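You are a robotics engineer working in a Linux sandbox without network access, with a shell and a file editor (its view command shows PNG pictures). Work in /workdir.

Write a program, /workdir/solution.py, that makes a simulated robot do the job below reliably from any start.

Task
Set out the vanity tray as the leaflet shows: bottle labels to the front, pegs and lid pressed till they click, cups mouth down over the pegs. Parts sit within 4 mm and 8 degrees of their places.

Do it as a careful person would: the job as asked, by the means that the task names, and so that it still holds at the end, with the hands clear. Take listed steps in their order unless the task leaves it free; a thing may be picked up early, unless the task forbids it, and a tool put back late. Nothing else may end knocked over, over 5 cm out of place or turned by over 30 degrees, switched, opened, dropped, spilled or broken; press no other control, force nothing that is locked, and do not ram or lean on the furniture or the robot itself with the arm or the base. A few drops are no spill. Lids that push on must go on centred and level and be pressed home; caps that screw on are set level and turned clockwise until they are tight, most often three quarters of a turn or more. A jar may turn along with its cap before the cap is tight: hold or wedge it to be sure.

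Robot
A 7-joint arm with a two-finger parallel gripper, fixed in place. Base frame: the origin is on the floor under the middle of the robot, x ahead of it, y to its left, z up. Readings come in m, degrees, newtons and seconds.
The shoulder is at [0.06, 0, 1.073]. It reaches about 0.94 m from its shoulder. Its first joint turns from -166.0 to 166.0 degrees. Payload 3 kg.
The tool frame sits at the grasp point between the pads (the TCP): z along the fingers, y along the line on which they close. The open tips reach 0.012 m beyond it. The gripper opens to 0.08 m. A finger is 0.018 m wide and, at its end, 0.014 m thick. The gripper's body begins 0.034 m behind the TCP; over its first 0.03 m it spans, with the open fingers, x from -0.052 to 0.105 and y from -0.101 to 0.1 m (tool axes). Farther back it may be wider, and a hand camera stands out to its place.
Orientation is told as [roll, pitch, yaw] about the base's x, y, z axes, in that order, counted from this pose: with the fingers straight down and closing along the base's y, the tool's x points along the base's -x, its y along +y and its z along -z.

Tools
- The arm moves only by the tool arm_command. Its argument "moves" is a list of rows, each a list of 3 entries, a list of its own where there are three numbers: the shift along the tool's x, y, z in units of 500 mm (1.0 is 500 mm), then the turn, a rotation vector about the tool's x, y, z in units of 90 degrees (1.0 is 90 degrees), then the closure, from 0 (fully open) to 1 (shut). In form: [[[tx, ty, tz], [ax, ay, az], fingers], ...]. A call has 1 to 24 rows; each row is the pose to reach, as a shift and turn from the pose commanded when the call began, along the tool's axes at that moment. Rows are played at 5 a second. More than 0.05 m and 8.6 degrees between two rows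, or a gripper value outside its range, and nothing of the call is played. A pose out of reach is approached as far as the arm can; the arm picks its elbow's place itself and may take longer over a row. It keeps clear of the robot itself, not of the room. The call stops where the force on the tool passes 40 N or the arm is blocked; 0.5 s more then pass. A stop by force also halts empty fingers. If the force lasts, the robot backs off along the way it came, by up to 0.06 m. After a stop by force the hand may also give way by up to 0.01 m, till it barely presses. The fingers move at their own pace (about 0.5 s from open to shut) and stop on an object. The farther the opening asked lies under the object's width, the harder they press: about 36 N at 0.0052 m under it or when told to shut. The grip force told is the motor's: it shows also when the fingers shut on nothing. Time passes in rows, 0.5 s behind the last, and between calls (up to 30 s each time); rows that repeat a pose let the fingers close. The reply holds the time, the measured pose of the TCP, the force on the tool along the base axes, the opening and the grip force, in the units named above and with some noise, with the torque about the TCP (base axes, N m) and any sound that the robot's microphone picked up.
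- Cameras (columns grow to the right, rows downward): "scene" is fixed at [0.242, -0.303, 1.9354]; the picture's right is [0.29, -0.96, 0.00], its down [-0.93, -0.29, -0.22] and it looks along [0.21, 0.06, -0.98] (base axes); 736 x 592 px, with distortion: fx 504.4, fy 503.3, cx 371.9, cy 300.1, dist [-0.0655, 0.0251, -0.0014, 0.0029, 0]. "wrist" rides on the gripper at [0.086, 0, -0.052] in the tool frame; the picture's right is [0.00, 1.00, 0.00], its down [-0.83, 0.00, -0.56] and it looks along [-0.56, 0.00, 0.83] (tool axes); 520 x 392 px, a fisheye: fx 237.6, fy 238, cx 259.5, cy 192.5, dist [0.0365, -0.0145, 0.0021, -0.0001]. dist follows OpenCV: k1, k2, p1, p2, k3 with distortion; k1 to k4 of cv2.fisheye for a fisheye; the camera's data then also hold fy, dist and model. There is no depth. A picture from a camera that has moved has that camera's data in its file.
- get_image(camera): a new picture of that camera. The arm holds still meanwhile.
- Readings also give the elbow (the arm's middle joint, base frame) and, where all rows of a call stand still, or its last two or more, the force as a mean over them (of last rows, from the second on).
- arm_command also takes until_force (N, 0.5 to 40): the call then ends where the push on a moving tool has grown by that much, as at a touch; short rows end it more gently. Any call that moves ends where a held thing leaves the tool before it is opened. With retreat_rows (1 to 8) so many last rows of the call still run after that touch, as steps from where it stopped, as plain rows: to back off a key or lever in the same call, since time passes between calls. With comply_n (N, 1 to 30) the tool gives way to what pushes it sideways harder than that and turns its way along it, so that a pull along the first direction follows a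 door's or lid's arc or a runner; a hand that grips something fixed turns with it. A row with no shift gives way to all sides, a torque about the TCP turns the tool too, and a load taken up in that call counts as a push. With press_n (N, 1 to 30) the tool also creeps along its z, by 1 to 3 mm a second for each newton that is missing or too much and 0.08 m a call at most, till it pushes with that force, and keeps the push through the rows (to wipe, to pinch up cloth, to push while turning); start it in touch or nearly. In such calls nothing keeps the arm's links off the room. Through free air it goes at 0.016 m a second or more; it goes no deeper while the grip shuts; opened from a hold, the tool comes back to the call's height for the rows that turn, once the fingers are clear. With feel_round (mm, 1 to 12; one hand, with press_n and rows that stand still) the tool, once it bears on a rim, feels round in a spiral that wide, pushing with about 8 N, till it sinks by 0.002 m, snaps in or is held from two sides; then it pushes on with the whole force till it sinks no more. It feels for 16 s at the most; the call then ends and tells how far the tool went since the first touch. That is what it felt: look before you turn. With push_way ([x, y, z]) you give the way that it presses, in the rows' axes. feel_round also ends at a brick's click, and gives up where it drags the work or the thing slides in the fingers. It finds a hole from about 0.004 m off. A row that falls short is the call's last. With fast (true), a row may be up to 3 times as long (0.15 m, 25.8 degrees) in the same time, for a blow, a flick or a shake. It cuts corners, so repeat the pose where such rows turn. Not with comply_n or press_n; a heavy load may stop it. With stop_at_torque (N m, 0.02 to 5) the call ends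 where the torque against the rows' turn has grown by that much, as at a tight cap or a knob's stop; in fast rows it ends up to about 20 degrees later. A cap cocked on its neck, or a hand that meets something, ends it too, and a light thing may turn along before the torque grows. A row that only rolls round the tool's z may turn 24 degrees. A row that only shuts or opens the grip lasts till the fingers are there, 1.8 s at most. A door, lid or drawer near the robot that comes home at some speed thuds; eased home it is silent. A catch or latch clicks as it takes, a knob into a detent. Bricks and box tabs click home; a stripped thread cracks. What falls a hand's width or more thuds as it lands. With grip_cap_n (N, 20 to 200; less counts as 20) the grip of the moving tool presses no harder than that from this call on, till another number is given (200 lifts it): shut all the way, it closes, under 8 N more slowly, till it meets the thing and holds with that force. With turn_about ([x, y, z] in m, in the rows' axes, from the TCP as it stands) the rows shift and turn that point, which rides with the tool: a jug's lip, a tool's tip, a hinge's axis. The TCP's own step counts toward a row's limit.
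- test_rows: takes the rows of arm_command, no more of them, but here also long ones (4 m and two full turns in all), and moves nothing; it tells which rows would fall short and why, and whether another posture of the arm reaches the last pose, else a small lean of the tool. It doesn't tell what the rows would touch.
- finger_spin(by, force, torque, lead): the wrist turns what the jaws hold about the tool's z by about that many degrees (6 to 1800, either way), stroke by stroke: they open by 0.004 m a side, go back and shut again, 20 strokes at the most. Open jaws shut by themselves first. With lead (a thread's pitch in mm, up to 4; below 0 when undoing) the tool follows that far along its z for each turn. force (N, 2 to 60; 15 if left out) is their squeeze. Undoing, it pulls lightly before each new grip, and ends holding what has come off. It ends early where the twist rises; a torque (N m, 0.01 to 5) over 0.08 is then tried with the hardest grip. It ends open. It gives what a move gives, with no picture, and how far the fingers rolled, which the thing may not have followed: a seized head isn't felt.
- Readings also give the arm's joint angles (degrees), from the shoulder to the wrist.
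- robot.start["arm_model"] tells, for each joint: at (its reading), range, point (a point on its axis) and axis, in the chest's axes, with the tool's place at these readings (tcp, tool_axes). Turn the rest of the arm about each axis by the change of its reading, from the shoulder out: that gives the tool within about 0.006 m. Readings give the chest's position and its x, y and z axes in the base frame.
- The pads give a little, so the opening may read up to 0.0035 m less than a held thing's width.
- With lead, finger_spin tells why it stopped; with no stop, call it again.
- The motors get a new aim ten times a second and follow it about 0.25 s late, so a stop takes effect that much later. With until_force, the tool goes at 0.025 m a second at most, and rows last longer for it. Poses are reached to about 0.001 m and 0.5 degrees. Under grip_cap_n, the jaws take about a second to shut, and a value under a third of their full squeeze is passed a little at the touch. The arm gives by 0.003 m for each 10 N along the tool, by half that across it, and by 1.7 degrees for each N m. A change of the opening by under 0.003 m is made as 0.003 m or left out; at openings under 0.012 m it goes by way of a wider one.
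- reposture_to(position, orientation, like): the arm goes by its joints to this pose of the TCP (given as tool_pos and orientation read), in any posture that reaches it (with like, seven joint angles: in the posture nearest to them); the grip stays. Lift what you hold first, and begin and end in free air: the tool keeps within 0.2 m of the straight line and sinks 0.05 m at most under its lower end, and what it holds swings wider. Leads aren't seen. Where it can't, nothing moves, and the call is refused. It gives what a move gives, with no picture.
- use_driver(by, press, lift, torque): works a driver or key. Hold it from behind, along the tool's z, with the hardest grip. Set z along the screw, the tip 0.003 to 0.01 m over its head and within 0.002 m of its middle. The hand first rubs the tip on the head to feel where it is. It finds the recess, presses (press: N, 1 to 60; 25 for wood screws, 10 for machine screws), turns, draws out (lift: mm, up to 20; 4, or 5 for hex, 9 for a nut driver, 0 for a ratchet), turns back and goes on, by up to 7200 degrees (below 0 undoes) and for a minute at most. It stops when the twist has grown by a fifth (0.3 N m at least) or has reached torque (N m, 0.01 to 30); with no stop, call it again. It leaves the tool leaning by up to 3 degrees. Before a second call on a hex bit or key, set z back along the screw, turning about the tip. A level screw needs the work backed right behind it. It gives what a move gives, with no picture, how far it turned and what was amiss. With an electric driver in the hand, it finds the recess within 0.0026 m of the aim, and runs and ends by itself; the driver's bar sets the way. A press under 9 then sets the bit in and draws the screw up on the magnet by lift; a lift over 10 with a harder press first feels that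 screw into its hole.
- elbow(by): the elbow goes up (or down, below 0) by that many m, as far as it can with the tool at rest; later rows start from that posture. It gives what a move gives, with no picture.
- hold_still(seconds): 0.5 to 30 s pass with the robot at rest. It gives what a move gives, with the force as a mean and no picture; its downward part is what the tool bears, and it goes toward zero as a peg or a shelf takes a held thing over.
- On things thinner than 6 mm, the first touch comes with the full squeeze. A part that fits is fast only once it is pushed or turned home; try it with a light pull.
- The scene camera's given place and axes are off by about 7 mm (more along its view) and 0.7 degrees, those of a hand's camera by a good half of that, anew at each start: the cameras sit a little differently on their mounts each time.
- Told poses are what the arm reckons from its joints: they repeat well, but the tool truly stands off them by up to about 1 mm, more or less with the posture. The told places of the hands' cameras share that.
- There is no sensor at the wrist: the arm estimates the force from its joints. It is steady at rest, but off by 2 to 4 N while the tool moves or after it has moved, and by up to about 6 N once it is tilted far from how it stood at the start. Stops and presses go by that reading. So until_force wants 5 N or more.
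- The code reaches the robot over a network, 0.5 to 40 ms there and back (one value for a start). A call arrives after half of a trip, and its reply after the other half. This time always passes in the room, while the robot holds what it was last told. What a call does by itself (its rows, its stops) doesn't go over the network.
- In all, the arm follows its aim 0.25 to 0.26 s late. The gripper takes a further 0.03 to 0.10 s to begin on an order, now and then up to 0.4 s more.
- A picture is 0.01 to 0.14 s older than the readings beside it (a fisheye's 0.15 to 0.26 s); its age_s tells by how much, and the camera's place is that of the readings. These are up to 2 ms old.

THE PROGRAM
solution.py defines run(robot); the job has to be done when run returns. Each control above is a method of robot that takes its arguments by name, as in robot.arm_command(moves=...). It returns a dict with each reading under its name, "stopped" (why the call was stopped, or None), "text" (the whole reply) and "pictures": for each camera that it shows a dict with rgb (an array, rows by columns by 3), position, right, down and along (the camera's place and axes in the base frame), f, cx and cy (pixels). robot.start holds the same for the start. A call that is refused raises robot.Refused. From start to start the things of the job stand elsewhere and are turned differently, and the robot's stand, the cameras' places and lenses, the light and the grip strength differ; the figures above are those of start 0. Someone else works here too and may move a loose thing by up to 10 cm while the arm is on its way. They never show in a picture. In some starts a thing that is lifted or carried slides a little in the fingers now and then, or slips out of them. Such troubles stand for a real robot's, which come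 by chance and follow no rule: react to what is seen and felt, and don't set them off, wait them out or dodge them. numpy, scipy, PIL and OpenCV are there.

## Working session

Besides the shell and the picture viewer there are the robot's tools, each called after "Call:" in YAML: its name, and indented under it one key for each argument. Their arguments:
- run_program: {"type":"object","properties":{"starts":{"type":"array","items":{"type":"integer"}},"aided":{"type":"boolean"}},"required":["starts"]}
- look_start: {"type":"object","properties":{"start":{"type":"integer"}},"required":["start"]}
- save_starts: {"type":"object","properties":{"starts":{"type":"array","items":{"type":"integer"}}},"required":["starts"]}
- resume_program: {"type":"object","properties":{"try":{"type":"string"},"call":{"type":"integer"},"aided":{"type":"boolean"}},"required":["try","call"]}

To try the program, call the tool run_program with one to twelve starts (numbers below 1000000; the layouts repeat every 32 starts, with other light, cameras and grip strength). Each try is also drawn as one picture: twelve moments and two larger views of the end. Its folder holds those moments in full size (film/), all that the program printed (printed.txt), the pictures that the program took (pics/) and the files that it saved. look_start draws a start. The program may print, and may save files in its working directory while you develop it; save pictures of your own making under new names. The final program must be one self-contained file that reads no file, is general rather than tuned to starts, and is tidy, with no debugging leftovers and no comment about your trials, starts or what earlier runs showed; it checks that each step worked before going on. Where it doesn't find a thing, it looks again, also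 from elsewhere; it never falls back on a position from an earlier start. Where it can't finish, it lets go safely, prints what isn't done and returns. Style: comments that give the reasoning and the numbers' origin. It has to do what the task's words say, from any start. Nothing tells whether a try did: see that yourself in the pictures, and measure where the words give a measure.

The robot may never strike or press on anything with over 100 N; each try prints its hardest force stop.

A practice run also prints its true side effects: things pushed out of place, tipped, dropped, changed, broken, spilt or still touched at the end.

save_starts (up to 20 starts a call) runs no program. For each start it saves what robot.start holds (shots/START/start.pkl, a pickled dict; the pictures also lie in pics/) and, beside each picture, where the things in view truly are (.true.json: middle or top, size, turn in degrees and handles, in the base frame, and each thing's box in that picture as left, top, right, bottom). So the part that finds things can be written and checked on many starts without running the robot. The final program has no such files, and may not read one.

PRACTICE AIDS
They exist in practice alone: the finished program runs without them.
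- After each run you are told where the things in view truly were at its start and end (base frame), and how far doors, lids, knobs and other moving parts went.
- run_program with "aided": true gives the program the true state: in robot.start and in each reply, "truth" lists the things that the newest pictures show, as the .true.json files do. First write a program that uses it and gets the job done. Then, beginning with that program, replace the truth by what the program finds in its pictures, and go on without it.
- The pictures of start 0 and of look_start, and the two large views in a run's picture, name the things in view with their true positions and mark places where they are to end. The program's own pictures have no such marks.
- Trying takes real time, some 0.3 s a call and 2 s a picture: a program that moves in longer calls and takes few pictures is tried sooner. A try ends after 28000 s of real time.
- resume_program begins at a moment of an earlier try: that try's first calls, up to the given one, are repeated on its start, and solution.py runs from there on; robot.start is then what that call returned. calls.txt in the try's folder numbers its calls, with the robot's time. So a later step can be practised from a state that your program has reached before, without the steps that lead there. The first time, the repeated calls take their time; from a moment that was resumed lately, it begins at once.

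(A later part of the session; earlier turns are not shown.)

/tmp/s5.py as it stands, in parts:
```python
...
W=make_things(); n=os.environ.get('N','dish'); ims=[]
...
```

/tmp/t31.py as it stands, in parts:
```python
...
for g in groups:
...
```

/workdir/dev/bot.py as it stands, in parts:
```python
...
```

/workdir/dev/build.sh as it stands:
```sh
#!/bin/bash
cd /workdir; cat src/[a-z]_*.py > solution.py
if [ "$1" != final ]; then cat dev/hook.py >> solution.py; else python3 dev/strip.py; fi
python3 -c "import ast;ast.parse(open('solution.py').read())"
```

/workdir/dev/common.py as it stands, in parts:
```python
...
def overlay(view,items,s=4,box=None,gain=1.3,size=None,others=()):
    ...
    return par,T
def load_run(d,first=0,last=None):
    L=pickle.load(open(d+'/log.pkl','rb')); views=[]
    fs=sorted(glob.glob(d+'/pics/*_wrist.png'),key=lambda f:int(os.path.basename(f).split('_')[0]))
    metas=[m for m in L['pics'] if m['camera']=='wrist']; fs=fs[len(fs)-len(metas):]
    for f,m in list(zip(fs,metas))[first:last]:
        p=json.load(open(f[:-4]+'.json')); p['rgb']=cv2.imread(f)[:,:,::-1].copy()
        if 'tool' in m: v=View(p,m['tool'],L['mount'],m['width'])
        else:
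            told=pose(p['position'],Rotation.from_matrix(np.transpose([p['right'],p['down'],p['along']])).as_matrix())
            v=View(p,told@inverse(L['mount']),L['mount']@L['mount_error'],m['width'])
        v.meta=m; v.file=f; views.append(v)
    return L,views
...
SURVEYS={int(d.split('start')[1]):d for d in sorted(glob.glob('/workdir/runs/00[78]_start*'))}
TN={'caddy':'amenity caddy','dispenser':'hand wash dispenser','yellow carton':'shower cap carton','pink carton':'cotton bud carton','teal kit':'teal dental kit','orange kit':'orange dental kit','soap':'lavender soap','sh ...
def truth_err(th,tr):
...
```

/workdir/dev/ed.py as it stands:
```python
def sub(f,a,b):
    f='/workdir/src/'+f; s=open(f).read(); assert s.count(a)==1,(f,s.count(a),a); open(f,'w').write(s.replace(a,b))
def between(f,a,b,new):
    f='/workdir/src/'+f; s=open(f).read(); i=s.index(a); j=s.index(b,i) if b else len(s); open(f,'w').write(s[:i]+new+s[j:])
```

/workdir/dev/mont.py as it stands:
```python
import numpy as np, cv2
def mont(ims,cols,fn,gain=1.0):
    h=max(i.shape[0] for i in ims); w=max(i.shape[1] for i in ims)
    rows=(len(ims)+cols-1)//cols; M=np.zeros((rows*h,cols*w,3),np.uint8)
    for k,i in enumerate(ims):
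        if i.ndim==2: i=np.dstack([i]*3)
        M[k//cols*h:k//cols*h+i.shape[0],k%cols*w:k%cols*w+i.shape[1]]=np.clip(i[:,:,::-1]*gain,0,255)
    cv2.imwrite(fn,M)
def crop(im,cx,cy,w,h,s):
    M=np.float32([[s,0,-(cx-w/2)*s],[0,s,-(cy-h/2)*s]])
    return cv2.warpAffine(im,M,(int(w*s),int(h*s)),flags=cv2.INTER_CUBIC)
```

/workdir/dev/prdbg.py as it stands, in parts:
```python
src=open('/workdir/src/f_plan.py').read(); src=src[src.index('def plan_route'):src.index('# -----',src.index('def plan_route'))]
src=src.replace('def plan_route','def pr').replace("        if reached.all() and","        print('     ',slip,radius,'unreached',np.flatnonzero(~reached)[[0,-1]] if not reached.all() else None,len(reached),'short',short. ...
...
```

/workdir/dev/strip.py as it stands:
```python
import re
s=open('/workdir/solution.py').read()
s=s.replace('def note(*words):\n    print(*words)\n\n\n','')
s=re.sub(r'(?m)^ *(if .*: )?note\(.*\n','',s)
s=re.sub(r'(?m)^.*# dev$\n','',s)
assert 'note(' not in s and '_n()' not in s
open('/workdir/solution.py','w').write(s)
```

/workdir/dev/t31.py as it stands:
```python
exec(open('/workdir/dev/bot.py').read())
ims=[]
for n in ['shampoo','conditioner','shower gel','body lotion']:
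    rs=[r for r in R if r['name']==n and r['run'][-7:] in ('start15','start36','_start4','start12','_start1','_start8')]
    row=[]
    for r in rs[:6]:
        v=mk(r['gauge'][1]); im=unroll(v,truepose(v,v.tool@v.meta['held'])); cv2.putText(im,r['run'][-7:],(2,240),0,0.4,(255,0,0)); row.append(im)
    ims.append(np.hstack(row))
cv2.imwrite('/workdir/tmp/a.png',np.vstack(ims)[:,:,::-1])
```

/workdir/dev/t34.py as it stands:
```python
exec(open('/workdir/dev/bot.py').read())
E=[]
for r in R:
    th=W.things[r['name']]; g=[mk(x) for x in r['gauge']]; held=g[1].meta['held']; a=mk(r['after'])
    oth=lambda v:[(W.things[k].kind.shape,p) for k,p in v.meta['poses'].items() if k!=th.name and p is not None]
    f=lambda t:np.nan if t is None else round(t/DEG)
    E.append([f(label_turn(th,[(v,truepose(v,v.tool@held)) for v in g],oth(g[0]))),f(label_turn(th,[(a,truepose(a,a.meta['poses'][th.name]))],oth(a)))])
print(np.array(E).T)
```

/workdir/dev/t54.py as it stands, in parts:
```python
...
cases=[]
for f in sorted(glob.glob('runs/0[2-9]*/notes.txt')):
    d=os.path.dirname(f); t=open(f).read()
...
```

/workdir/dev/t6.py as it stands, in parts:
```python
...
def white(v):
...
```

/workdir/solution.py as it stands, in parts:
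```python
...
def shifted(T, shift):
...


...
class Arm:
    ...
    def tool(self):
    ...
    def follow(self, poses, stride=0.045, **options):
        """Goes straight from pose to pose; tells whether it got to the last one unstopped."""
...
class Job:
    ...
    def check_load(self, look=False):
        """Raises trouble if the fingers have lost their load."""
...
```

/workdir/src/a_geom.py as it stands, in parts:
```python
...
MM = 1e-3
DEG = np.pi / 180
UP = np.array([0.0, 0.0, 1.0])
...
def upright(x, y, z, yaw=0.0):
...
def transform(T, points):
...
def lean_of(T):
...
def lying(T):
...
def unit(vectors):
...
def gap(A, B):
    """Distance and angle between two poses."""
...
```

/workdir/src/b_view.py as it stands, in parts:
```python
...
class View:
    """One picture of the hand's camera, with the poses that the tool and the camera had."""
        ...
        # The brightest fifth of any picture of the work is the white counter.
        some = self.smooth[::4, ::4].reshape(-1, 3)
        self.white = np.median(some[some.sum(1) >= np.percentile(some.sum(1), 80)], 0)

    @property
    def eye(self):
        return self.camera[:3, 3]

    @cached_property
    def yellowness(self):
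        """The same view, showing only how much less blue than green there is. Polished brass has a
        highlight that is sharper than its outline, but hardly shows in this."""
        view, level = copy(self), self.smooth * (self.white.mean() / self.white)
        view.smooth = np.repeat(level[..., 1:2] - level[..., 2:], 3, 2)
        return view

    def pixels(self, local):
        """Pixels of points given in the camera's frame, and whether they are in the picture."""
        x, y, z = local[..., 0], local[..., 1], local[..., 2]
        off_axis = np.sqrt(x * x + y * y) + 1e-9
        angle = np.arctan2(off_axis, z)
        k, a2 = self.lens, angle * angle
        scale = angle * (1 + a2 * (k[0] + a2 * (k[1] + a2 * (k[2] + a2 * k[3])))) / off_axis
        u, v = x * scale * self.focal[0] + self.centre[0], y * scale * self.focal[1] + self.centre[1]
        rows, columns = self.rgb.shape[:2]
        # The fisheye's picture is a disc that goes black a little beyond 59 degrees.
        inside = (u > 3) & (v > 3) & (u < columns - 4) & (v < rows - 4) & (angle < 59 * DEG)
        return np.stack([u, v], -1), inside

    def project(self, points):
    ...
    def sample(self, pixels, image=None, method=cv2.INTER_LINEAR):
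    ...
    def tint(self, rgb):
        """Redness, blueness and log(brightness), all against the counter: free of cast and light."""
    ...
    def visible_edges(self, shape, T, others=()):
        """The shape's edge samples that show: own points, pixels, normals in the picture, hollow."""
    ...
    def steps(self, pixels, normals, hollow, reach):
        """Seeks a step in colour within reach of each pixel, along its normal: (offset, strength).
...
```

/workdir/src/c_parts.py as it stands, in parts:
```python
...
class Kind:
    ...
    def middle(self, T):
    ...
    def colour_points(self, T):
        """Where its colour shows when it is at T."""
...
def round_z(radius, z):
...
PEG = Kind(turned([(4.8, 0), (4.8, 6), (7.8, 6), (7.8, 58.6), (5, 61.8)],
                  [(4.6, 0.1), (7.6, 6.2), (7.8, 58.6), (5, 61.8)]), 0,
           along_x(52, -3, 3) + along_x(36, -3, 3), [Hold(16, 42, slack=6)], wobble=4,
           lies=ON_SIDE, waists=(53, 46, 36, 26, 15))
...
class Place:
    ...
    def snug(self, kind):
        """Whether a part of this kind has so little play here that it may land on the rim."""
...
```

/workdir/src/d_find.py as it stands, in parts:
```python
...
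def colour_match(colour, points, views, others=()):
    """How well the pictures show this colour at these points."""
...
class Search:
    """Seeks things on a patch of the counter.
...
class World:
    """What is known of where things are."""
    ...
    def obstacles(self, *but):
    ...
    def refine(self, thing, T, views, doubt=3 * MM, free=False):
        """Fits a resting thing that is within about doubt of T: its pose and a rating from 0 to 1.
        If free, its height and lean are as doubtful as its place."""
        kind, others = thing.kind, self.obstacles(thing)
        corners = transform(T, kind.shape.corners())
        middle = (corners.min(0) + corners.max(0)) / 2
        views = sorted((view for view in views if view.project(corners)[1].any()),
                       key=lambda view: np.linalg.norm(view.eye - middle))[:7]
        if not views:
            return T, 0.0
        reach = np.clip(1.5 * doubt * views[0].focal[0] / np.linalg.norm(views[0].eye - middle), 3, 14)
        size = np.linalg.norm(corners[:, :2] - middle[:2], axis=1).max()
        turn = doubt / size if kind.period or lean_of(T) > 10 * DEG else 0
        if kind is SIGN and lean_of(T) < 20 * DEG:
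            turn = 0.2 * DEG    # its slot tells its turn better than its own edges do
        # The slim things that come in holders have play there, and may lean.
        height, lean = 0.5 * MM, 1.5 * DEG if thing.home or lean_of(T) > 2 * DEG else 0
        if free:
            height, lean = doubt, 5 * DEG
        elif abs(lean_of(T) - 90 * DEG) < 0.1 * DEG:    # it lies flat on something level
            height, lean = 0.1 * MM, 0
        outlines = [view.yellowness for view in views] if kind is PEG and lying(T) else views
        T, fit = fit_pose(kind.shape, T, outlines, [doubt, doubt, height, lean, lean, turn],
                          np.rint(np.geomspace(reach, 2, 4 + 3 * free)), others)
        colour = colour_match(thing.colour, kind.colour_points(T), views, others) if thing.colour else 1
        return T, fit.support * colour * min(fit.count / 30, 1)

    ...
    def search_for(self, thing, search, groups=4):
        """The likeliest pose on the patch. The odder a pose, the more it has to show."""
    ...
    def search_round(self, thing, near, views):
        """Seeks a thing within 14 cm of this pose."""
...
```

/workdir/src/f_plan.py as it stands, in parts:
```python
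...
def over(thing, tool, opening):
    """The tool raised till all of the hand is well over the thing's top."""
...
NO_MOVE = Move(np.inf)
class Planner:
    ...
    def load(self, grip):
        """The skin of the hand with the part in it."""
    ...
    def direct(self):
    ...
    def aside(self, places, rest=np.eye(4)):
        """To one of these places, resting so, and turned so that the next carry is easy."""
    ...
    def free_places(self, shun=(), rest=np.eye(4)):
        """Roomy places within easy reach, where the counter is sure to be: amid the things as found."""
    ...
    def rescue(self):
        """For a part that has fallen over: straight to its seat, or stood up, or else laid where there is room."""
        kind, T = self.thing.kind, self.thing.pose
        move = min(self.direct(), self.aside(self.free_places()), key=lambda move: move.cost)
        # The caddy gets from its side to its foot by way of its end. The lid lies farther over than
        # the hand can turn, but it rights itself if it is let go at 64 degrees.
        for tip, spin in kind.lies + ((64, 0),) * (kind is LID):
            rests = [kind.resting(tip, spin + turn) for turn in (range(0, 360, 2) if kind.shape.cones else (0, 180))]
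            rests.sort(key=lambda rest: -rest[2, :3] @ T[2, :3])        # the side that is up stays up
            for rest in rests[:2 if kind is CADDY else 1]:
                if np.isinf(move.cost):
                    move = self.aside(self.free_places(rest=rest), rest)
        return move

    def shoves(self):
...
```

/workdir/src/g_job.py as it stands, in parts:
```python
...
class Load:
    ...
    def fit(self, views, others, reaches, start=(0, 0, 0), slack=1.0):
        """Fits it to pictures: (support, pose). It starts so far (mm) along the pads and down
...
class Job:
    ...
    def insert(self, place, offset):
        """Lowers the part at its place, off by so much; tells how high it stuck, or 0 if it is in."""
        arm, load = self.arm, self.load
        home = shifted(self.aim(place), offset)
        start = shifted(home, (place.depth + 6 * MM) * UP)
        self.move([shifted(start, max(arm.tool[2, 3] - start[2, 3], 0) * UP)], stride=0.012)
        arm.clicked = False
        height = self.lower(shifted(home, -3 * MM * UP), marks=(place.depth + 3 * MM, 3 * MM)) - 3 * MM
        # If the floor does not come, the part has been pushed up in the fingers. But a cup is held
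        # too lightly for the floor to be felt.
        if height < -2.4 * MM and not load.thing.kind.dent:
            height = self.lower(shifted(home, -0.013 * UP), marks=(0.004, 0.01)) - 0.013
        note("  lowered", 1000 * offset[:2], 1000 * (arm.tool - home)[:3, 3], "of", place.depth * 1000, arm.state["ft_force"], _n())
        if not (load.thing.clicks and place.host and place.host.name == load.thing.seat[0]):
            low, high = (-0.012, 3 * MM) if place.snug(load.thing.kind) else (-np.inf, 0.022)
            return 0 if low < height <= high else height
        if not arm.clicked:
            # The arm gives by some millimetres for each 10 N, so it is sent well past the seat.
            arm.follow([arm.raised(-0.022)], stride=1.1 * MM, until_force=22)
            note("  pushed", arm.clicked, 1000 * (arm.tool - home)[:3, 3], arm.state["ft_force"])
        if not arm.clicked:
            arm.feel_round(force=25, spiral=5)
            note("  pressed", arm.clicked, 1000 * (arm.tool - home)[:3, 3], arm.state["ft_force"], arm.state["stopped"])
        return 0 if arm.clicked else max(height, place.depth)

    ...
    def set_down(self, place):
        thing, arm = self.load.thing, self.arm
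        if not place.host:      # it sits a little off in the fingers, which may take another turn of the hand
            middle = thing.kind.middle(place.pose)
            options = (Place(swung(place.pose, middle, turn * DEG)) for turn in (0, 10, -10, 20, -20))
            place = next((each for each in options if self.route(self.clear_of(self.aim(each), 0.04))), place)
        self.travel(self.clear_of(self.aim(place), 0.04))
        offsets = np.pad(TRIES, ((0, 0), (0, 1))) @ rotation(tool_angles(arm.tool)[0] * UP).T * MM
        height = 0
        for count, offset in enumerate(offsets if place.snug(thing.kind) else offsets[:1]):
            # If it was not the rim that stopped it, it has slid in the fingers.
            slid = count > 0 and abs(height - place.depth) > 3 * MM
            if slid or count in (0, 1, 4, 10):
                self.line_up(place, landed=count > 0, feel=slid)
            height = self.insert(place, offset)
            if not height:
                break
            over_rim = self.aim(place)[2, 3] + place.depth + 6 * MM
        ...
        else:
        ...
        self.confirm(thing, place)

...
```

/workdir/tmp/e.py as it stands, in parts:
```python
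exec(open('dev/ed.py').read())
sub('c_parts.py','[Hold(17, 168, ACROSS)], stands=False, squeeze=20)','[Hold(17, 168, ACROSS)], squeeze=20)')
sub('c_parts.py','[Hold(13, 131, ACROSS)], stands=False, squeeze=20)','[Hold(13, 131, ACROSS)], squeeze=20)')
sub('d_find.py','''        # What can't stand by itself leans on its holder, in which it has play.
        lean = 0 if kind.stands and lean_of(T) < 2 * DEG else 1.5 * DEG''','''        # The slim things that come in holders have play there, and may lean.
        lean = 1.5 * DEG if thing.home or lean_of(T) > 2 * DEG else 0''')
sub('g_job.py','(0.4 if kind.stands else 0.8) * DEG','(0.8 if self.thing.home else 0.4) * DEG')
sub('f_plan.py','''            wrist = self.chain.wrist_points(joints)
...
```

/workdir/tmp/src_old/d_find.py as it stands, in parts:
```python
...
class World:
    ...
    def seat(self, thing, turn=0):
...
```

View /tmp/a.png

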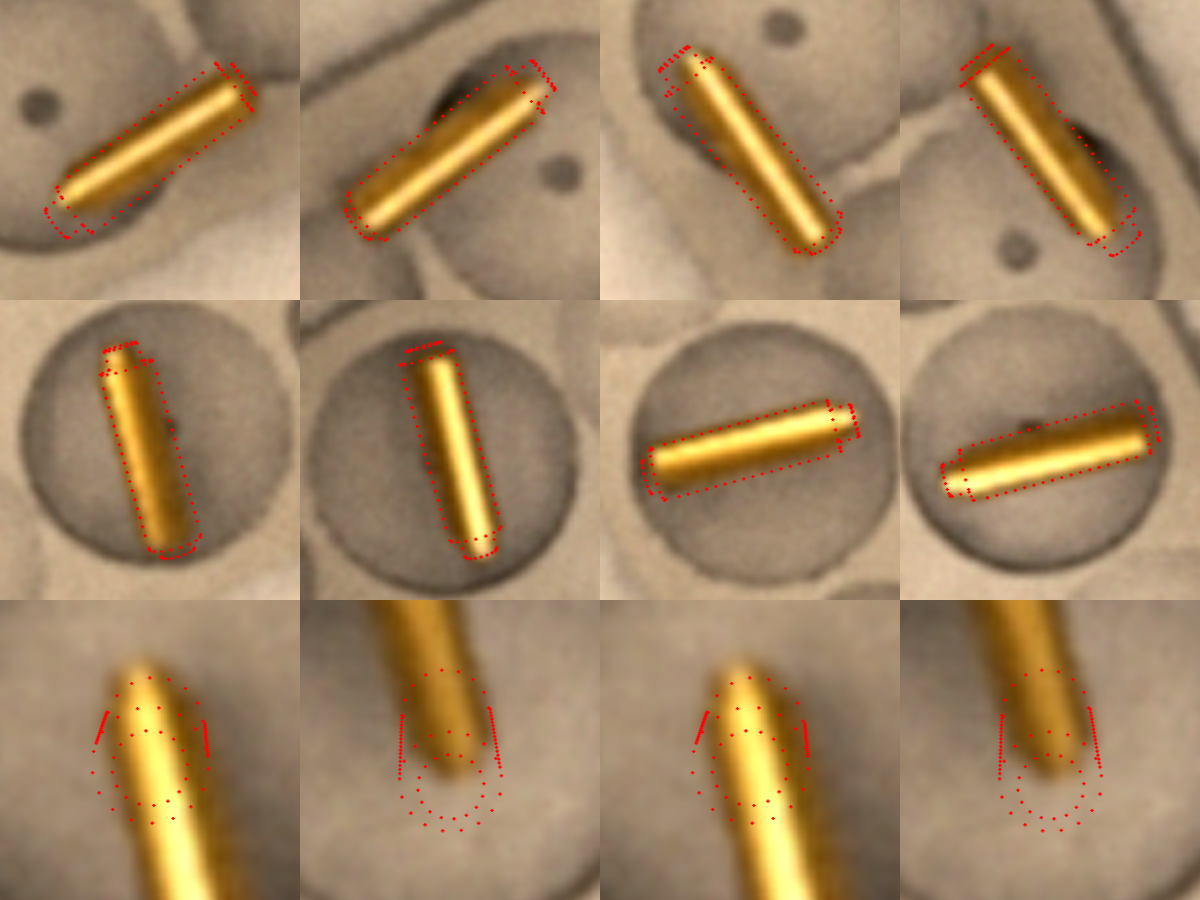

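```bash
cd /workdir && cat > /tmp/t32.py <<'E'
exec(open('/workdir/dev/common.py').read())
note=lambda *w:None
rows=[]
for d,n,g in (('runs/041_start203','left peg',(182,185,187,190)),('runs/032_start8','left peg',(48,52,56,58))):
    L,V=load_run(d); W=World(); W.counter=L['counter']; th=W.things[n]; kind=th.kind
    vs=[min(V,key=lambda v:abs(v.meta['call']-c)) for c in g]; m=vs[0].meta
    for k,t in W.things.items(): t.pose=m['poses'].get(k)
    s=W.search_round(th,th.pose,vs); T=s.pose; print(s.rating,lean_of(T)/DEG,[v.meta['call'] for v in vs])
    across=unit(np.cross(UP,T[:3,2])); offs=np.arange(-14,14.1,1)
    for v in vs:
        pts=np.array([[transform(T,[0,0,z*MM])+o*MM*across for o in offs] for z in range(20,45,3)])
        rgb=v.sample(v.project(pts)[0]).mean(0)*(v.white.mean()/v.white)
        print('R  ',' '.join('%3d'%x for x in rgb[:,0])); print('B  ',' '.join('%3d'%x for x in rgb[:,2])); print('G-B',' '.join('%3d'%x for x in rgb[:,1]-rgb[:,2])); print('rat',' '.join('%3d'%x for x in 100*(rgb[:,0]-rgb[:,2])/(rgb[:,0]+6))); print()
E
python3 /tmp/t32.py
```

```text
0.3498128 89.9421046329064 [182, 185, 187, 190]
R   115 115 115 114 111 111 117 134 156 171 173 163 146 128 112 101  93  88  85  83  81  80  82  84  87  90  92  95  97
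B   106 105 103  95  82  64  51  49  56  62  60  50  37  25  18  14  13  15  19  27  36  47  57  67  74  79  83  85  87
G-B   5   6   7  11  19  31  45  60  71  79  82  81  77  72  66  60  55  49  43  36  29  21  15  10   7   6   6   6   6
rat   7   7  10  15  24  39  53  60  61  61  63  66  71  76  79  81  80  77  71  62  51  38  27  18  13  10   9   9   9

R   108 108 107 105 101  96  94 102 125 156 186 204 205 192 167 137 109  89  78  74  73  74  77  80  82  83  85  85  86
B   101 100  98  94  84  69  53  46  57  81 106 120 118 101  74  46  23  11  10  16  27  39  52  62  70  74  76  77  78
G-B   3   3   3   5   9  16  27  39  51  61  68  73  76  76  74  69  62  54  45  37  29  21  14   9   6   4   4   5   5
rat   5   6   7  10  15  26  41  51  51  46  41  39  41  45  53  63  74  81  81  71  58  43  30  19  13  10   9   8   9

R   116 116 116 114 110 105 107 124 155 188 209 212 201 179 153 130 112 100  94  92  93  95  98  99 100 101 102 103 105
B   106 106 104  97  83  65  50  51  68  91 104 101  84  62  40  24  14  12  18  29  43  58  70  80  85  88  90  92  93
G-B   6   6   7  10  17  27  41  55  68  79  87  92  92  89  82  74  66  58  49  40  31  22  16  11   9   7   7   7   7
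rat   8   8  10  14  22  36  50  55  53  49  48  50  56  62  70  77  82  82  75  64  50  36  26  18  14  11  10  10  10

R   128 129 129 128 125 121 122 136 162 191 209 212 200 178 151 126 107  95  89  86  84  84  85  87  91  95 100 103 106
B   121 121 120 115 104  88  74  74  89 109 121 117  99  72  47  27  15  10  13  19  29  40  52  64  76  85  92  96  99
G-B   3   3   4   6  12  21  33  46  59  68  75  81  83  81  77  71  65  58  51  43  35  27  19  13   8   5   4   3   4
rat   5   5   6   9  15  25  36  43  43  41  40  43  49  57  66  75  81  83  79  71  60  48  35  24  15  10   7   6   6

0.3627502930164337 90.0 [49, 53, 56, 56]
R   127 126 125 124 122 119 114 106  97  90  88  94 111 135 158 170 167 156 139 123 110 107 110 118 125 128 129 129 130
B   127 125 123 119 114 104  90  70  50  32  21  21  33  55  75  84  77  64  49  39  37  49  70  93 110 121 126 128 130
G-B   1   1   2   3   5   9  15  23  31  39  46  52  57  61  65  68  70  70  67  60  50  38  26  16   9   4   2   1   0
rat   0   0   1   3   6  11  19  31  45  59  70  72  66  56  50  48  51  56  62  64  62  50  34  20  10   5   2   0   0

R   120 117 115 113 111 108 104  99  92  86  80  77  79  89 107 131 150 158 153 137 120 107 105 112 121 127 130 131 130
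B   121 117 115 111 106  99  87  71  54  37  22  12   9  15  31  53  69  75  69  56  45  43  57  80 102 119 128 132 132
G-B   0   0   0   0   2   5  10  17  25  32  39  44  49  52  55  59  62  64  64  61  54  44  32  20  11   4   1   0   0
rat   0   0   0   1   3   8  15  25  38  53  66  77  81  77  67  57  51  50  52  56  59  55  43  27  14   5   1   0  -1

R   140 137 135 134 133 130 124 114 103  92  86  84  90 105 129 154 170 168 150 126 107 101 106 117 127 132 134 135 136
B   136 134 132 130 127 120 107  88  64  41  23  14  14  24  45  68  84  80  63  44  34  40  60  85 108 122 129 132 134
G-B   2   2   2   2   3   5  10  16  24  33  40  47  53  57  61  65  66  66  64  59  51  41  30  20  11   5   2   1   0
rat   2   2   2   2   4   7  12  22  35  52  67  77  78  72  61  53  49  50  55  62  64  56  40  25  14   7   3   2   1

R   140 137 135 134 133 130 124 114 103  92  86  84  90 105 129 154 170 168 150 126 107 101 106 117 127 132 134 135 136
B   136 134 132 130 127 120 107  88  64  41  23  14  14  24  45  68  84  80  63  44  34  40  60  85 108 122 129 132 134
G-B   2   2   2   2   3   5  10  16  24  33  40  47  53  57  61  65  66  66  64  59  51  41  30  20  11   5   2   1   0
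rat   2   2   2   2   4   7  12  22  35  52  67  77  78  72  61  53  49  50  55  62  64  56  40  25  14   7   3   2   1
```

```bash
cd /workdir && python3 - <<'E'
exec(open('dev/ed.py').read())
between('b_view.py','''    @cached_property
    def yellowness(self):''','''    def pixels(self, local):''','''    @cached_property
    def yellowness(self):
        """The same view, showing only how yellow things are. Polished brass has a highlight that is
        sharper than its outline, but is at least 0.4 yellow all over."""
        view, tints = copy(self), self.tint(self.smooth)
        view.smooth = np.repeat(150 * np.minimum(tints[..., :1] - tints[..., 1:2], 0.55), 3, 2)
        return view

''')
E
sed -n 18,36p src/b_view.py
python3 /tmp/t31.py runs/041_start203 "left peg" 53,57,59,63 182,185,187,190 311,315 286,290,311,315| grep -v "search left peg 0.00"
```

```text
        # The brightest fifth of any picture of the work is the white counter.
        some = self.smooth[::4, ::4].reshape(-1, 3)
        self.white = np.median(some[some.sum(1) >= np.percentile(some.sum(1), 80)], 0)

    @property
    def eye(self):
        return self.camera[:3, 3]

    @cached_property
    def yellowness(self):
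        """The same view, showing only how yellow things are. Polished brass has a highlight that is
        sharper than its outline, but is at least 0.4 yellow all over."""
        view, tints = copy(self), self.tint(self.smooth)
        view.smooth = np.repeat(150 * np.minimum(tints[..., :1] - tints[..., 1:2], 0.55), 3, 2)
        return view

    def pixels(self, local):
        """Pixels of points given in the camera's frame, and whether they are in the picture."""
        x, y, z = local[..., 0], local[..., 1], local[..., 2]
   relocate left peg there 0.00
   search left peg 0.03 1 0.00
   search left peg 0.06 6 0.29
   search left peg 0.09 12 0.26
   search free 0.23
[53, 57, 59, 63] 0.29 [662.5 208.5 765.1] lean 75 None [] 7s
   relocate left peg there 0.24
   search left peg 0.03 1 0.00
   search left peg 0.06 6 0.50
   search left peg 0.09 12 0.50
   search free 0.43
[182, 185, 187, 190] 0.50 [666.8 175.5 759.6] lean 90 None [] 7s
   relocate left peg there 0.38
   search left peg 0.03 1 0.00
   search left peg 0.06 6 0.37
   search left peg 0.09 12 0.32
   search free 0.36
[311, 315] 0.42 [664.1 176.4 773.7] lean 0 tray [] 5s
   relocate left peg there 0.25
   search left peg 0.03 1 0.00
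   search left peg 0.06 6 0.23
   search left peg 0.09 12 0.23
   search free 0.19
[286, 290, 311, 315] 0.27 [664.5 176.6 773.7] lean 1 tray [] 7s
```

View /tmp/a.png

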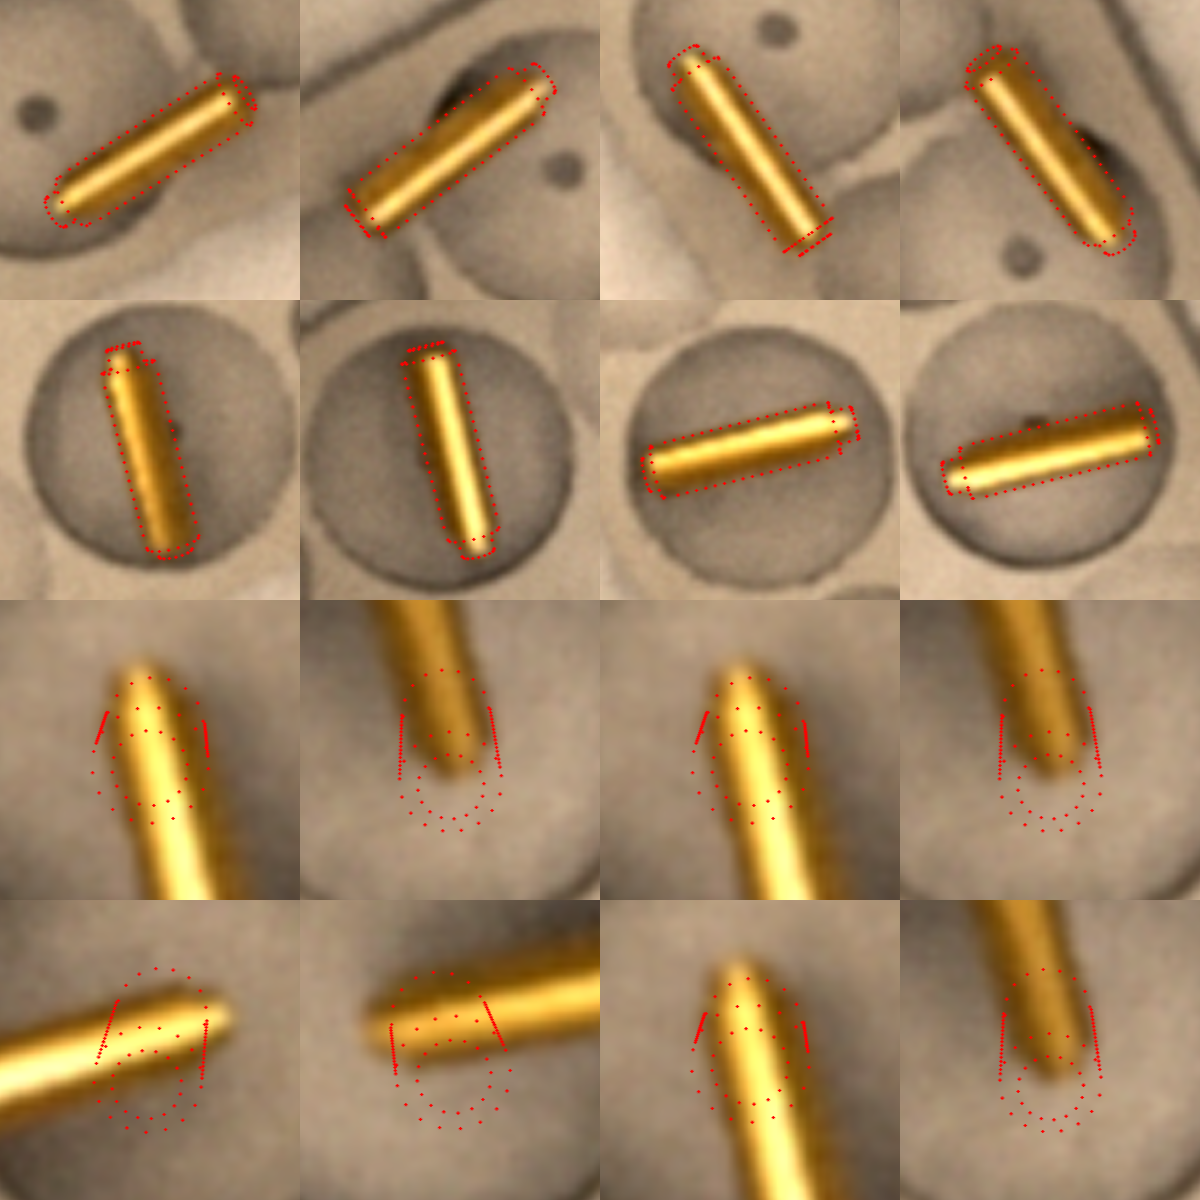

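```bash
cd /workdir && cat > /tmp/t33.py <<'E'
exec(open('/workdir/dev/common.py').read())
note=lambda *w:None
np.set_printoptions(precision=1,suppress=True)
cases=[('runs/041_start203','left peg',(53,57,59,63)),('runs/041_start203','left peg',(182,185,187,190)),('runs/041_start203','left peg',(286,290,311,315))]
for d,n in (('032_start8','left peg'),('033_start12','right peg'),('033_start13','right peg'),('034_start79','right peg'),('035_start80','left peg')):
    import re
    L=pickle.load(open('runs/'+d+'/log.pkl','rb'))
    for c in re.findall(r'peg slipped out of the fingers (\d+)',open('runs/'+d+'/notes.txt').read()):
        cases.append(('runs/'+d,n,[p['call'] for p in L['pics'] if p['call']>int(c)][:4]))
CL=[0.55]
def yel(self):
    if CL[0] is None: return self
    view, tints = copy(self), self.tint(self.smooth)
    view.smooth = np.repeat(80/CL[0] * np.minimum(tints[..., :1] - tints[..., 1:2], CL[0]), 3, 2)
    return view
View.yellowness=property(yel)
ims=[]
for d,n,g in cases:
    L,V=load_run(d); W=World(); W.counter=L['counter']; th=W.things[n]; kind=th.kind
    vs=[min(V,key=lambda v:abs(v.meta['call']-c)) for c in g]; m=vs[0].meta
    for k,t in W.things.items(): t.pose=m['poses'].get(k)
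    CL[0]=0.4; oth=W.obstacles(th)
    search=Search(vs, upright(*kind.middle(th.pose)[:2], W.counter), (0.34,0.34), 2.5*MM, oth)
    s=W.search_for(th,search); T=s.pose
    out='%s %s rating %.2f lean %.0f z %.1f colour %.2f |'%(d[5:],g,s.rating,lean_of(T)/DEG,(kind.middle(T)[2]-W.counter)*1000,colour_match(th.colour,kind.colour_points(T),vs,oth))
    for c in (None,0.55,0.45,0.4,0.35,0.3,0.25):
        CL[0]=c; T2,r=W.refine(th,T,vs,2*MM); out+=' %s:%.2f(%.1f)'%(c,r,gap(T2,T)[0]*1000)
    print(out,flush=True)
    ims.append(np.hstack([cv2.resize(overlay(v,[(kind.shape,T)],size=200,gain=1.2),(200,200)) for v in (vs*4)[:4]]))
if len(ims)%2: ims.append(0*ims[0])
cv2.imwrite('/tmp/a.png',np.hstack([np.vstack(ims[:len(ims)//2]),np.vstack(ims[len(ims)//2:])])[:,:,::-1])
E
python3 /tmp/t33.py
```

```text
041_start203 (53, 57, 59, 63) rating 0.26 lean 90 z 27.8 colour 0.68 | None:0.27(1.5) 0.55:0.29(1.7) 0.45:0.31(1.8) 0.4:0.28(1.6) 0.35:0.18(1.7) 0.3:0.34(0.8) 0.25:0.35(0.7)bash: 16058 Killed                     python3 /tmp/t33.py
```

View /tmp/a.png

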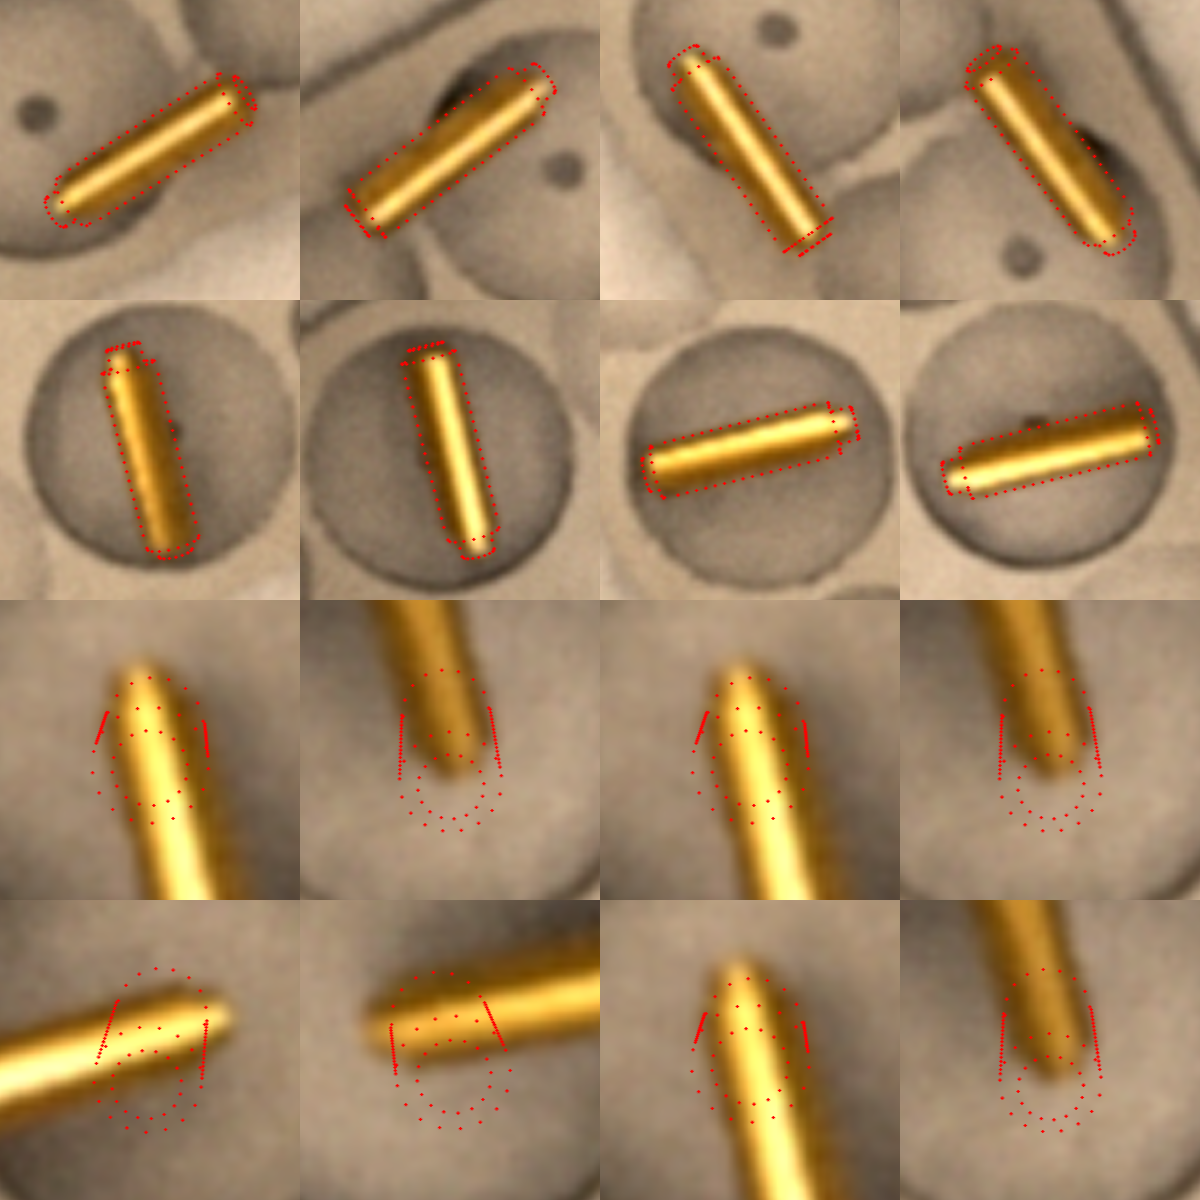

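```bash
cd /workdir && python3 - <<'E'
s=open('dev/common.py').read()
s=s.replace("def load_run(d,first=0,last=None):","def load_run(d,first=0,last=None,calls=None):").replace("        p=json.load(open(f[:-4]+'.json')); p['rgb']","        if calls is not None and m['call'] not in calls: continue\n        p=json.load(open(f[:-4]+'.json')); p['rgb']")
open('dev/common.py','w').write(s)
for f in ('/tmp/t33.py',):
    s=open(f).read().replace("L,V=load_run(d);","L,V=load_run(d,calls=g);").replace("CL[0]=0.4; oth","CL[0]=0.3; oth"); open(f,'w').write(s)
s=open('/tmp/t31.py').read().replace("L,V=load_run(d);","L,V=load_run(d,calls=sum(groups,[]));"); open('/tmp/t31.py','w').write(s)
E
python3 /tmp/t33.py
```

```text
041_start203 (53, 57, 59, 63) rating 0.35 lean 73 z 25.5 colour 0.84 | None:0.49(2.7) 0.55:0.32(1.9) 0.45:0.26(2.2) 0.4:0.18(2.4) 0.35:0.14(2.6) 0.3:0.37(0.2) 0.25:0.37(0.8)
041_start203 (182, 185, 187, 190) rating 0.33 lean 90 z 20.1 colour 0.84 | None:0.39(1.7) 0.55:0.53(1.3) 0.45:0.51(1.2) 0.4:0.44(1.1) 0.35:0.40(0.8) 0.3:0.37(0.3) 0.25:0.37(0.5)
041_start203 (286, 290, 311, 315) rating 0.25 lean 101 z 22.8 colour 0.62 | None:0.24(1.3) 0.55:0.26(2.3) 0.45:0.25(1.5) 0.4:0.26(0.8) 0.35:0.27(0.3) 0.3:0.28(0.2) 0.25:0.27(0.4)
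032_start8 [49, 53, 56, 60] rating 0.34 lean 1 z 30.9 colour 0.56 | None:0.33(0.5) 0.55:0.33(0.5) 0.45:0.33(0.5) 0.4:0.33(0.5) 0.35:0.33(0.5) 0.3:0.33(0.5) 0.25:0.33(0.5)
033_start12 [69, 73, 76, 80] rating 0.32 lean 90 z 7.8 colour 0.68 | None:0.38(1.1) 0.55:0.42(1.7) 0.45:0.41(1.4) 0.4:0.38(1.3) 0.35:0.32(1.1) 0.3:0.33(0.1) 0.25:0.36(0.5)
033_start13 [67, 70, 72, 75] rating 0.32 lean 90 z 7.8 colour 0.64 | None:0.29(1.5) 0.55:0.33(1.6) 0.45:0.33(1.3) 0.4:0.33(0.9) 0.35:0.31(0.3) 0.3:0.35(0.0) 0.25:0.35(0.5)
034_start79 [78, 81, 83, 86] rating 0.38 lean 76 z 24.3 colour 0.85 | None:0.63(0.5) 0.55:0.56(1.1) 0.45:0.53(1.0) 0.4:0.47(0.7) 0.35:0.43(0.3) 0.3:0.41(0.1) 0.25:0.40(0.5)
034_start79 [100, 103, 105, 108] rating 0.39 lean 90 z 7.8 colour 0.65 | None:0.46(1.4) 0.55:0.44(1.1) 0.45:0.47(1.0) 0.4:0.50(0.9) 0.35:0.49(0.6) 0.3:0.41(0.0) 0.25:0.29(0.1)
035_start80 [47, 51, 54, 58] rating 0.34 lean 90 z 7.8 colour 0.73 | None:0.41(1.4) 0.55:0.41(0.9) 0.45:0.40(1.0) 0.4:0.39(1.0) 0.35:0.33(0.9) 0.3:0.26(0.6) 0.25:0.38(0.5)
```

View /tmp/a.png

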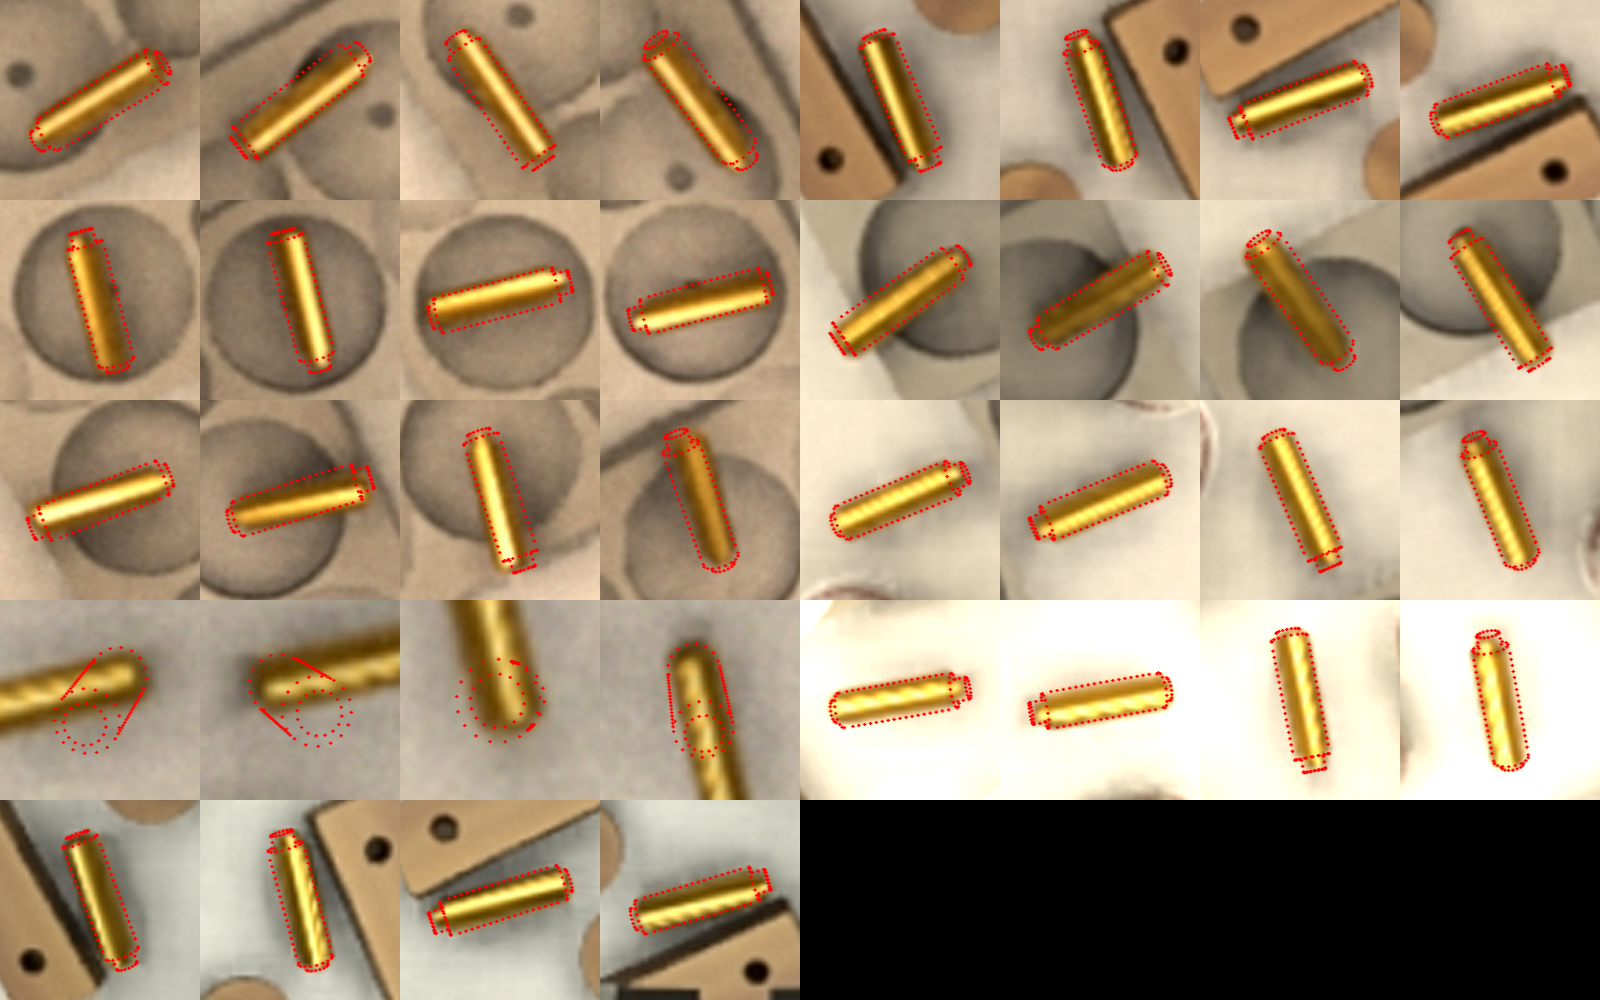

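```bash
cd /workdir && python3 - <<'E'
s=open('/tmp/t33.py').read()
a=s.index("    out='%s"); b=s.index("    print(out")
s=s[:a]+'''    out='%s rating %.2f lean %.0f colour %.2f |'%(d[5:],s.rating,lean_of(T)/DEG,colour_match(th.colour,kind.colour_points(T),vs,oth))
    for c in (None,0.7,0.6,0.55,0.5,0.45,0.4,0.3):
        CL[0]=c; offs=[]
        for v in vs:
            P,px,nr,ho=v.visible_edges(kind.shape,T,oth); k=(P[:,2]>12*MM)&(P[:,2]<54*MM)
            o,st=v.yellowness.steps(px[k],nr[k],ho[k],4); ax=v.project(transform(T,P[k]*[0,0,1]))[0]
            sg=np.sign(((px[k]-ax)*nr[k]).sum(1)); offs.append(np.mean([np.median((o*sg)[sg==q]) for q in (-1,1)]))
        out+=' %s:%.1f'%(c,np.mean(offs))
'''+s[b:]
s=s.replace("CL[0]=0.3; oth","CL[0]=0.55; oth").replace("ims=[]","ims=[]\nPEG.core=round_z(3.5,12)+round_z(3.5,56)")
open('/tmp/t34.py','w').write(s)
E
python3 /tmp/t34.py
```

```text
041_start203 rating 0.29 lean 72 colour 0.45 | None:-1.4 0.7:-0.1 0.6:0.0 0.55:0.2 0.5:0.3 0.45:0.5 0.4:0.7 0.3:1.1
041_start203 rating 0.50 lean 90 colour 0.68 | None:-1.1 0.7:-0.1 0.6:0.0 0.55:0.1 0.5:0.3 0.45:0.4 0.4:0.6 0.3:0.9
041_start203 rating 0.23 lean 103 colour 0.48 | None:-2.1 0.7:-0.3 0.6:-0.0 0.55:0.1 0.5:0.3 0.45:0.5 0.4:0.7 0.3:1.1
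032_start8 rating 0.36 lean 1 colour 0.59 | None:-0.4 0.7:0.0 0.6:0.1 0.55:-0.5 0.5:0.3 0.45:0.4 0.4:0.8 0.3:0.5
033_start12 rating 0.39 lean 90 colour 0.57 | None:-1.1 0.7:-0.1 0.6:0.1 0.55:0.2 0.5:0.4 0.45:0.5 0.4:0.6 0.3:0.9
033_start13 rating 0.30 lean 90 colour 0.42 | None:-2.2 0.7:-0.2 0.6:0.0 0.55:0.1 0.5:0.3 0.45:0.4 0.4:0.5 0.3:0.8
034_start79 rating 0.54 lean 75 colour 0.90 | None:-0.6 0.7:0.1 0.6:0.2 0.55:0.3 0.5:0.4 0.45:0.6 0.4:0.8 0.3:1.2
034_start79 rating 0.42 lean 90 colour 0.60 | None:-0.4 0.7:-0.5 0.6:-0.3 0.55:-0.2 0.5:-0.0 0.45:0.1 0.4:0.3 0.3:0.6
035_start80 rating 0.38 lean 90 colour 0.53 | None:-0.1 0.7:-0.5 0.6:-0.3 0.55:-0.2 0.5:0.0 0.45:0.2 0.4:0.3 0.3:0.8
```

```bash
cd /workdir && python3 - <<'E'
exec(open('dev/ed.py').read())
sub('d_find.py','''        outlines = [view.yellowness for view in views] if kind is PEG and lying(T) else views
''','''        glints = kind is PEG and lying(T)   # its highlight runs all along it, and upsets its colour too
        outlines = [view.yellowness for view in views] if glints else views
''')
sub('d_find.py','''        return T, fit.support * colour * min(fit.count / 30, 1)''','''        return T, fit.support * colour ** (0.5 if glints else 1) * min(fit.count / 30, 1)''')
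between('f_plan.py','''        move = min(self.direct(), self.aside(self.free_places()), key=lambda move: move.cost)
''','''        # The caddy gets from its side''','''        # To find its hole, a peg must be held at a well known angle, as it is if taken off the bare counter.
        propped = kind is PEG and kind.middle(T)[2] > self.world.counter + 10 * MM
        move = NO_MOVE if propped else min(self.direct(), self.aside(self.free_places()), key=lambda move: move.cost)
''')
sub('f_plan.py','''                    move = self.aside(self.free_places(rest=rest), rest)
        return move
''','''                    move = self.aside(self.free_places(rest=rest), rest)
        return self.direct() if propped and not move.grip else move
''')
sub('g_job.py','''        if not arm.clicked:
            # The arm gives by some millimetres for each 10 N, so it is sent well past the seat.
''','''        # A peg that is held crosswise would be turned in the fingers if it were pushed beside its hole.
        if not arm.clicked and not lying(load.origin.pose):
            # The arm gives by some millimetres for each 10 N, so it is sent well past the seat.
''')
sub('g_job.py','''        height = 0
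        for count, offset in enumerate(offsets if place.snug(thing.kind) else offsets[:1]):
''','''        if thing.clicks and lying(self.load.origin.pose):     # each miss turns it farther in the fingers
            offsets = offsets[:2]
        height = 0
        for count, offset in enumerate(offsets if place.snug(thing.kind) else offsets[:1]):
''')
E
python3 /tmp/t31.py runs/041_start203 "left peg" 53,57,59,63 182,185,187,190 311,315 286,290,311,315| grep "lean"; python3 /tmp/t31.py runs/032_start8 "left peg" 49,53 49,53,56,60 | grep lean; cat dev/resume.py dev/only.py dev/drop.py
```

```text
[53, 57, 59, 63] 0.44 [662.5 208.5 765.1] lean 75 None [] 10s
[182, 185, 187, 190] 0.61 [666.8 175.5 759.6] lean 90 None [] 10s
[311, 315] 0.43 [682.  187.5 762.9] lean 103 None [] 7s
[286, 290, 311, 315] 0.34 [679.7 186.4 763.1] lean 103 None [] 10s
[49, 53] 0.48 [769.2  -1.  747.4] lean 90 None [] 6s
[49, 53, 56, 60] 0.48 [768.8  -0.5 747.4] lean 90 None [] 10s
import sys,pickle,base64
# dev/resume.py RUN PART [only parts...] : puts the Job's state before PART into solution.py
S=pickle.load(open(sys.argv[1]+'/log.pkl','rb'))['states'][sys.argv[2]]

s=open('/workdir/solution.py').read()
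open('/workdir/solution.py','w').write(s.replace('#STATE','_STATE = _pickle.loads(_b64.b64decode(%r))'%base64.b64encode(pickle.dumps(S))))
print('resume at call',S['call'])
import sys
s=open('/workdir/solution.py').read()
open('/workdir/solution.py','w').write(s.replace('_ONLY = []','_ONLY = %r'%sys.argv[1:]))
import sys
s=open('/workdir/solution.py').read()
open('/workdir/solution.py','w').write(s.replace('_DROP = []','_DROP = %r'%sys.argv[1:]))
```

```bash
cd /workdir && cat >> dev/hook.py <<'E'
_LATE = []
_DROPS += len(_LATE)
_line = Job.line_up
def _line2(self, place, landed, feel):
    if place.host and self.load.thing.name in _LATE:
        _LATE.remove(self.load.thing.name)
        rng = np.random.default_rng(int(abs(self.arm.tool[0, 3]) * 1e5))
        self.arm.follow([shifted(self.arm.aimed, [*rng.uniform(-0.02, 0.02, 2), -0.015])])
        self.arm.opening = self.arm.width + 0.012
        self.arm.follow([shifted(self.arm.aimed, [*rng.uniform(-0.02, 0.02, 2), 0])], stride=0.01)
        self.check_load()
    _line(self, place, landed, feel)
Job.line_up = _line2
E
cat > dev/late.py <<'E'
import sys
s=open('/workdir/solution.py').read()
open('/workdir/solution.py','w').write(s.replace('_LATE = []','_LATE = %r'%sys.argv[1:]))
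E
cp -r src bak/src_043; dev/build.sh && python3 dev/only.py "left peg" "right peg" && python3 dev/late.py "left peg" "right peg"
```

```text
(no output)
```

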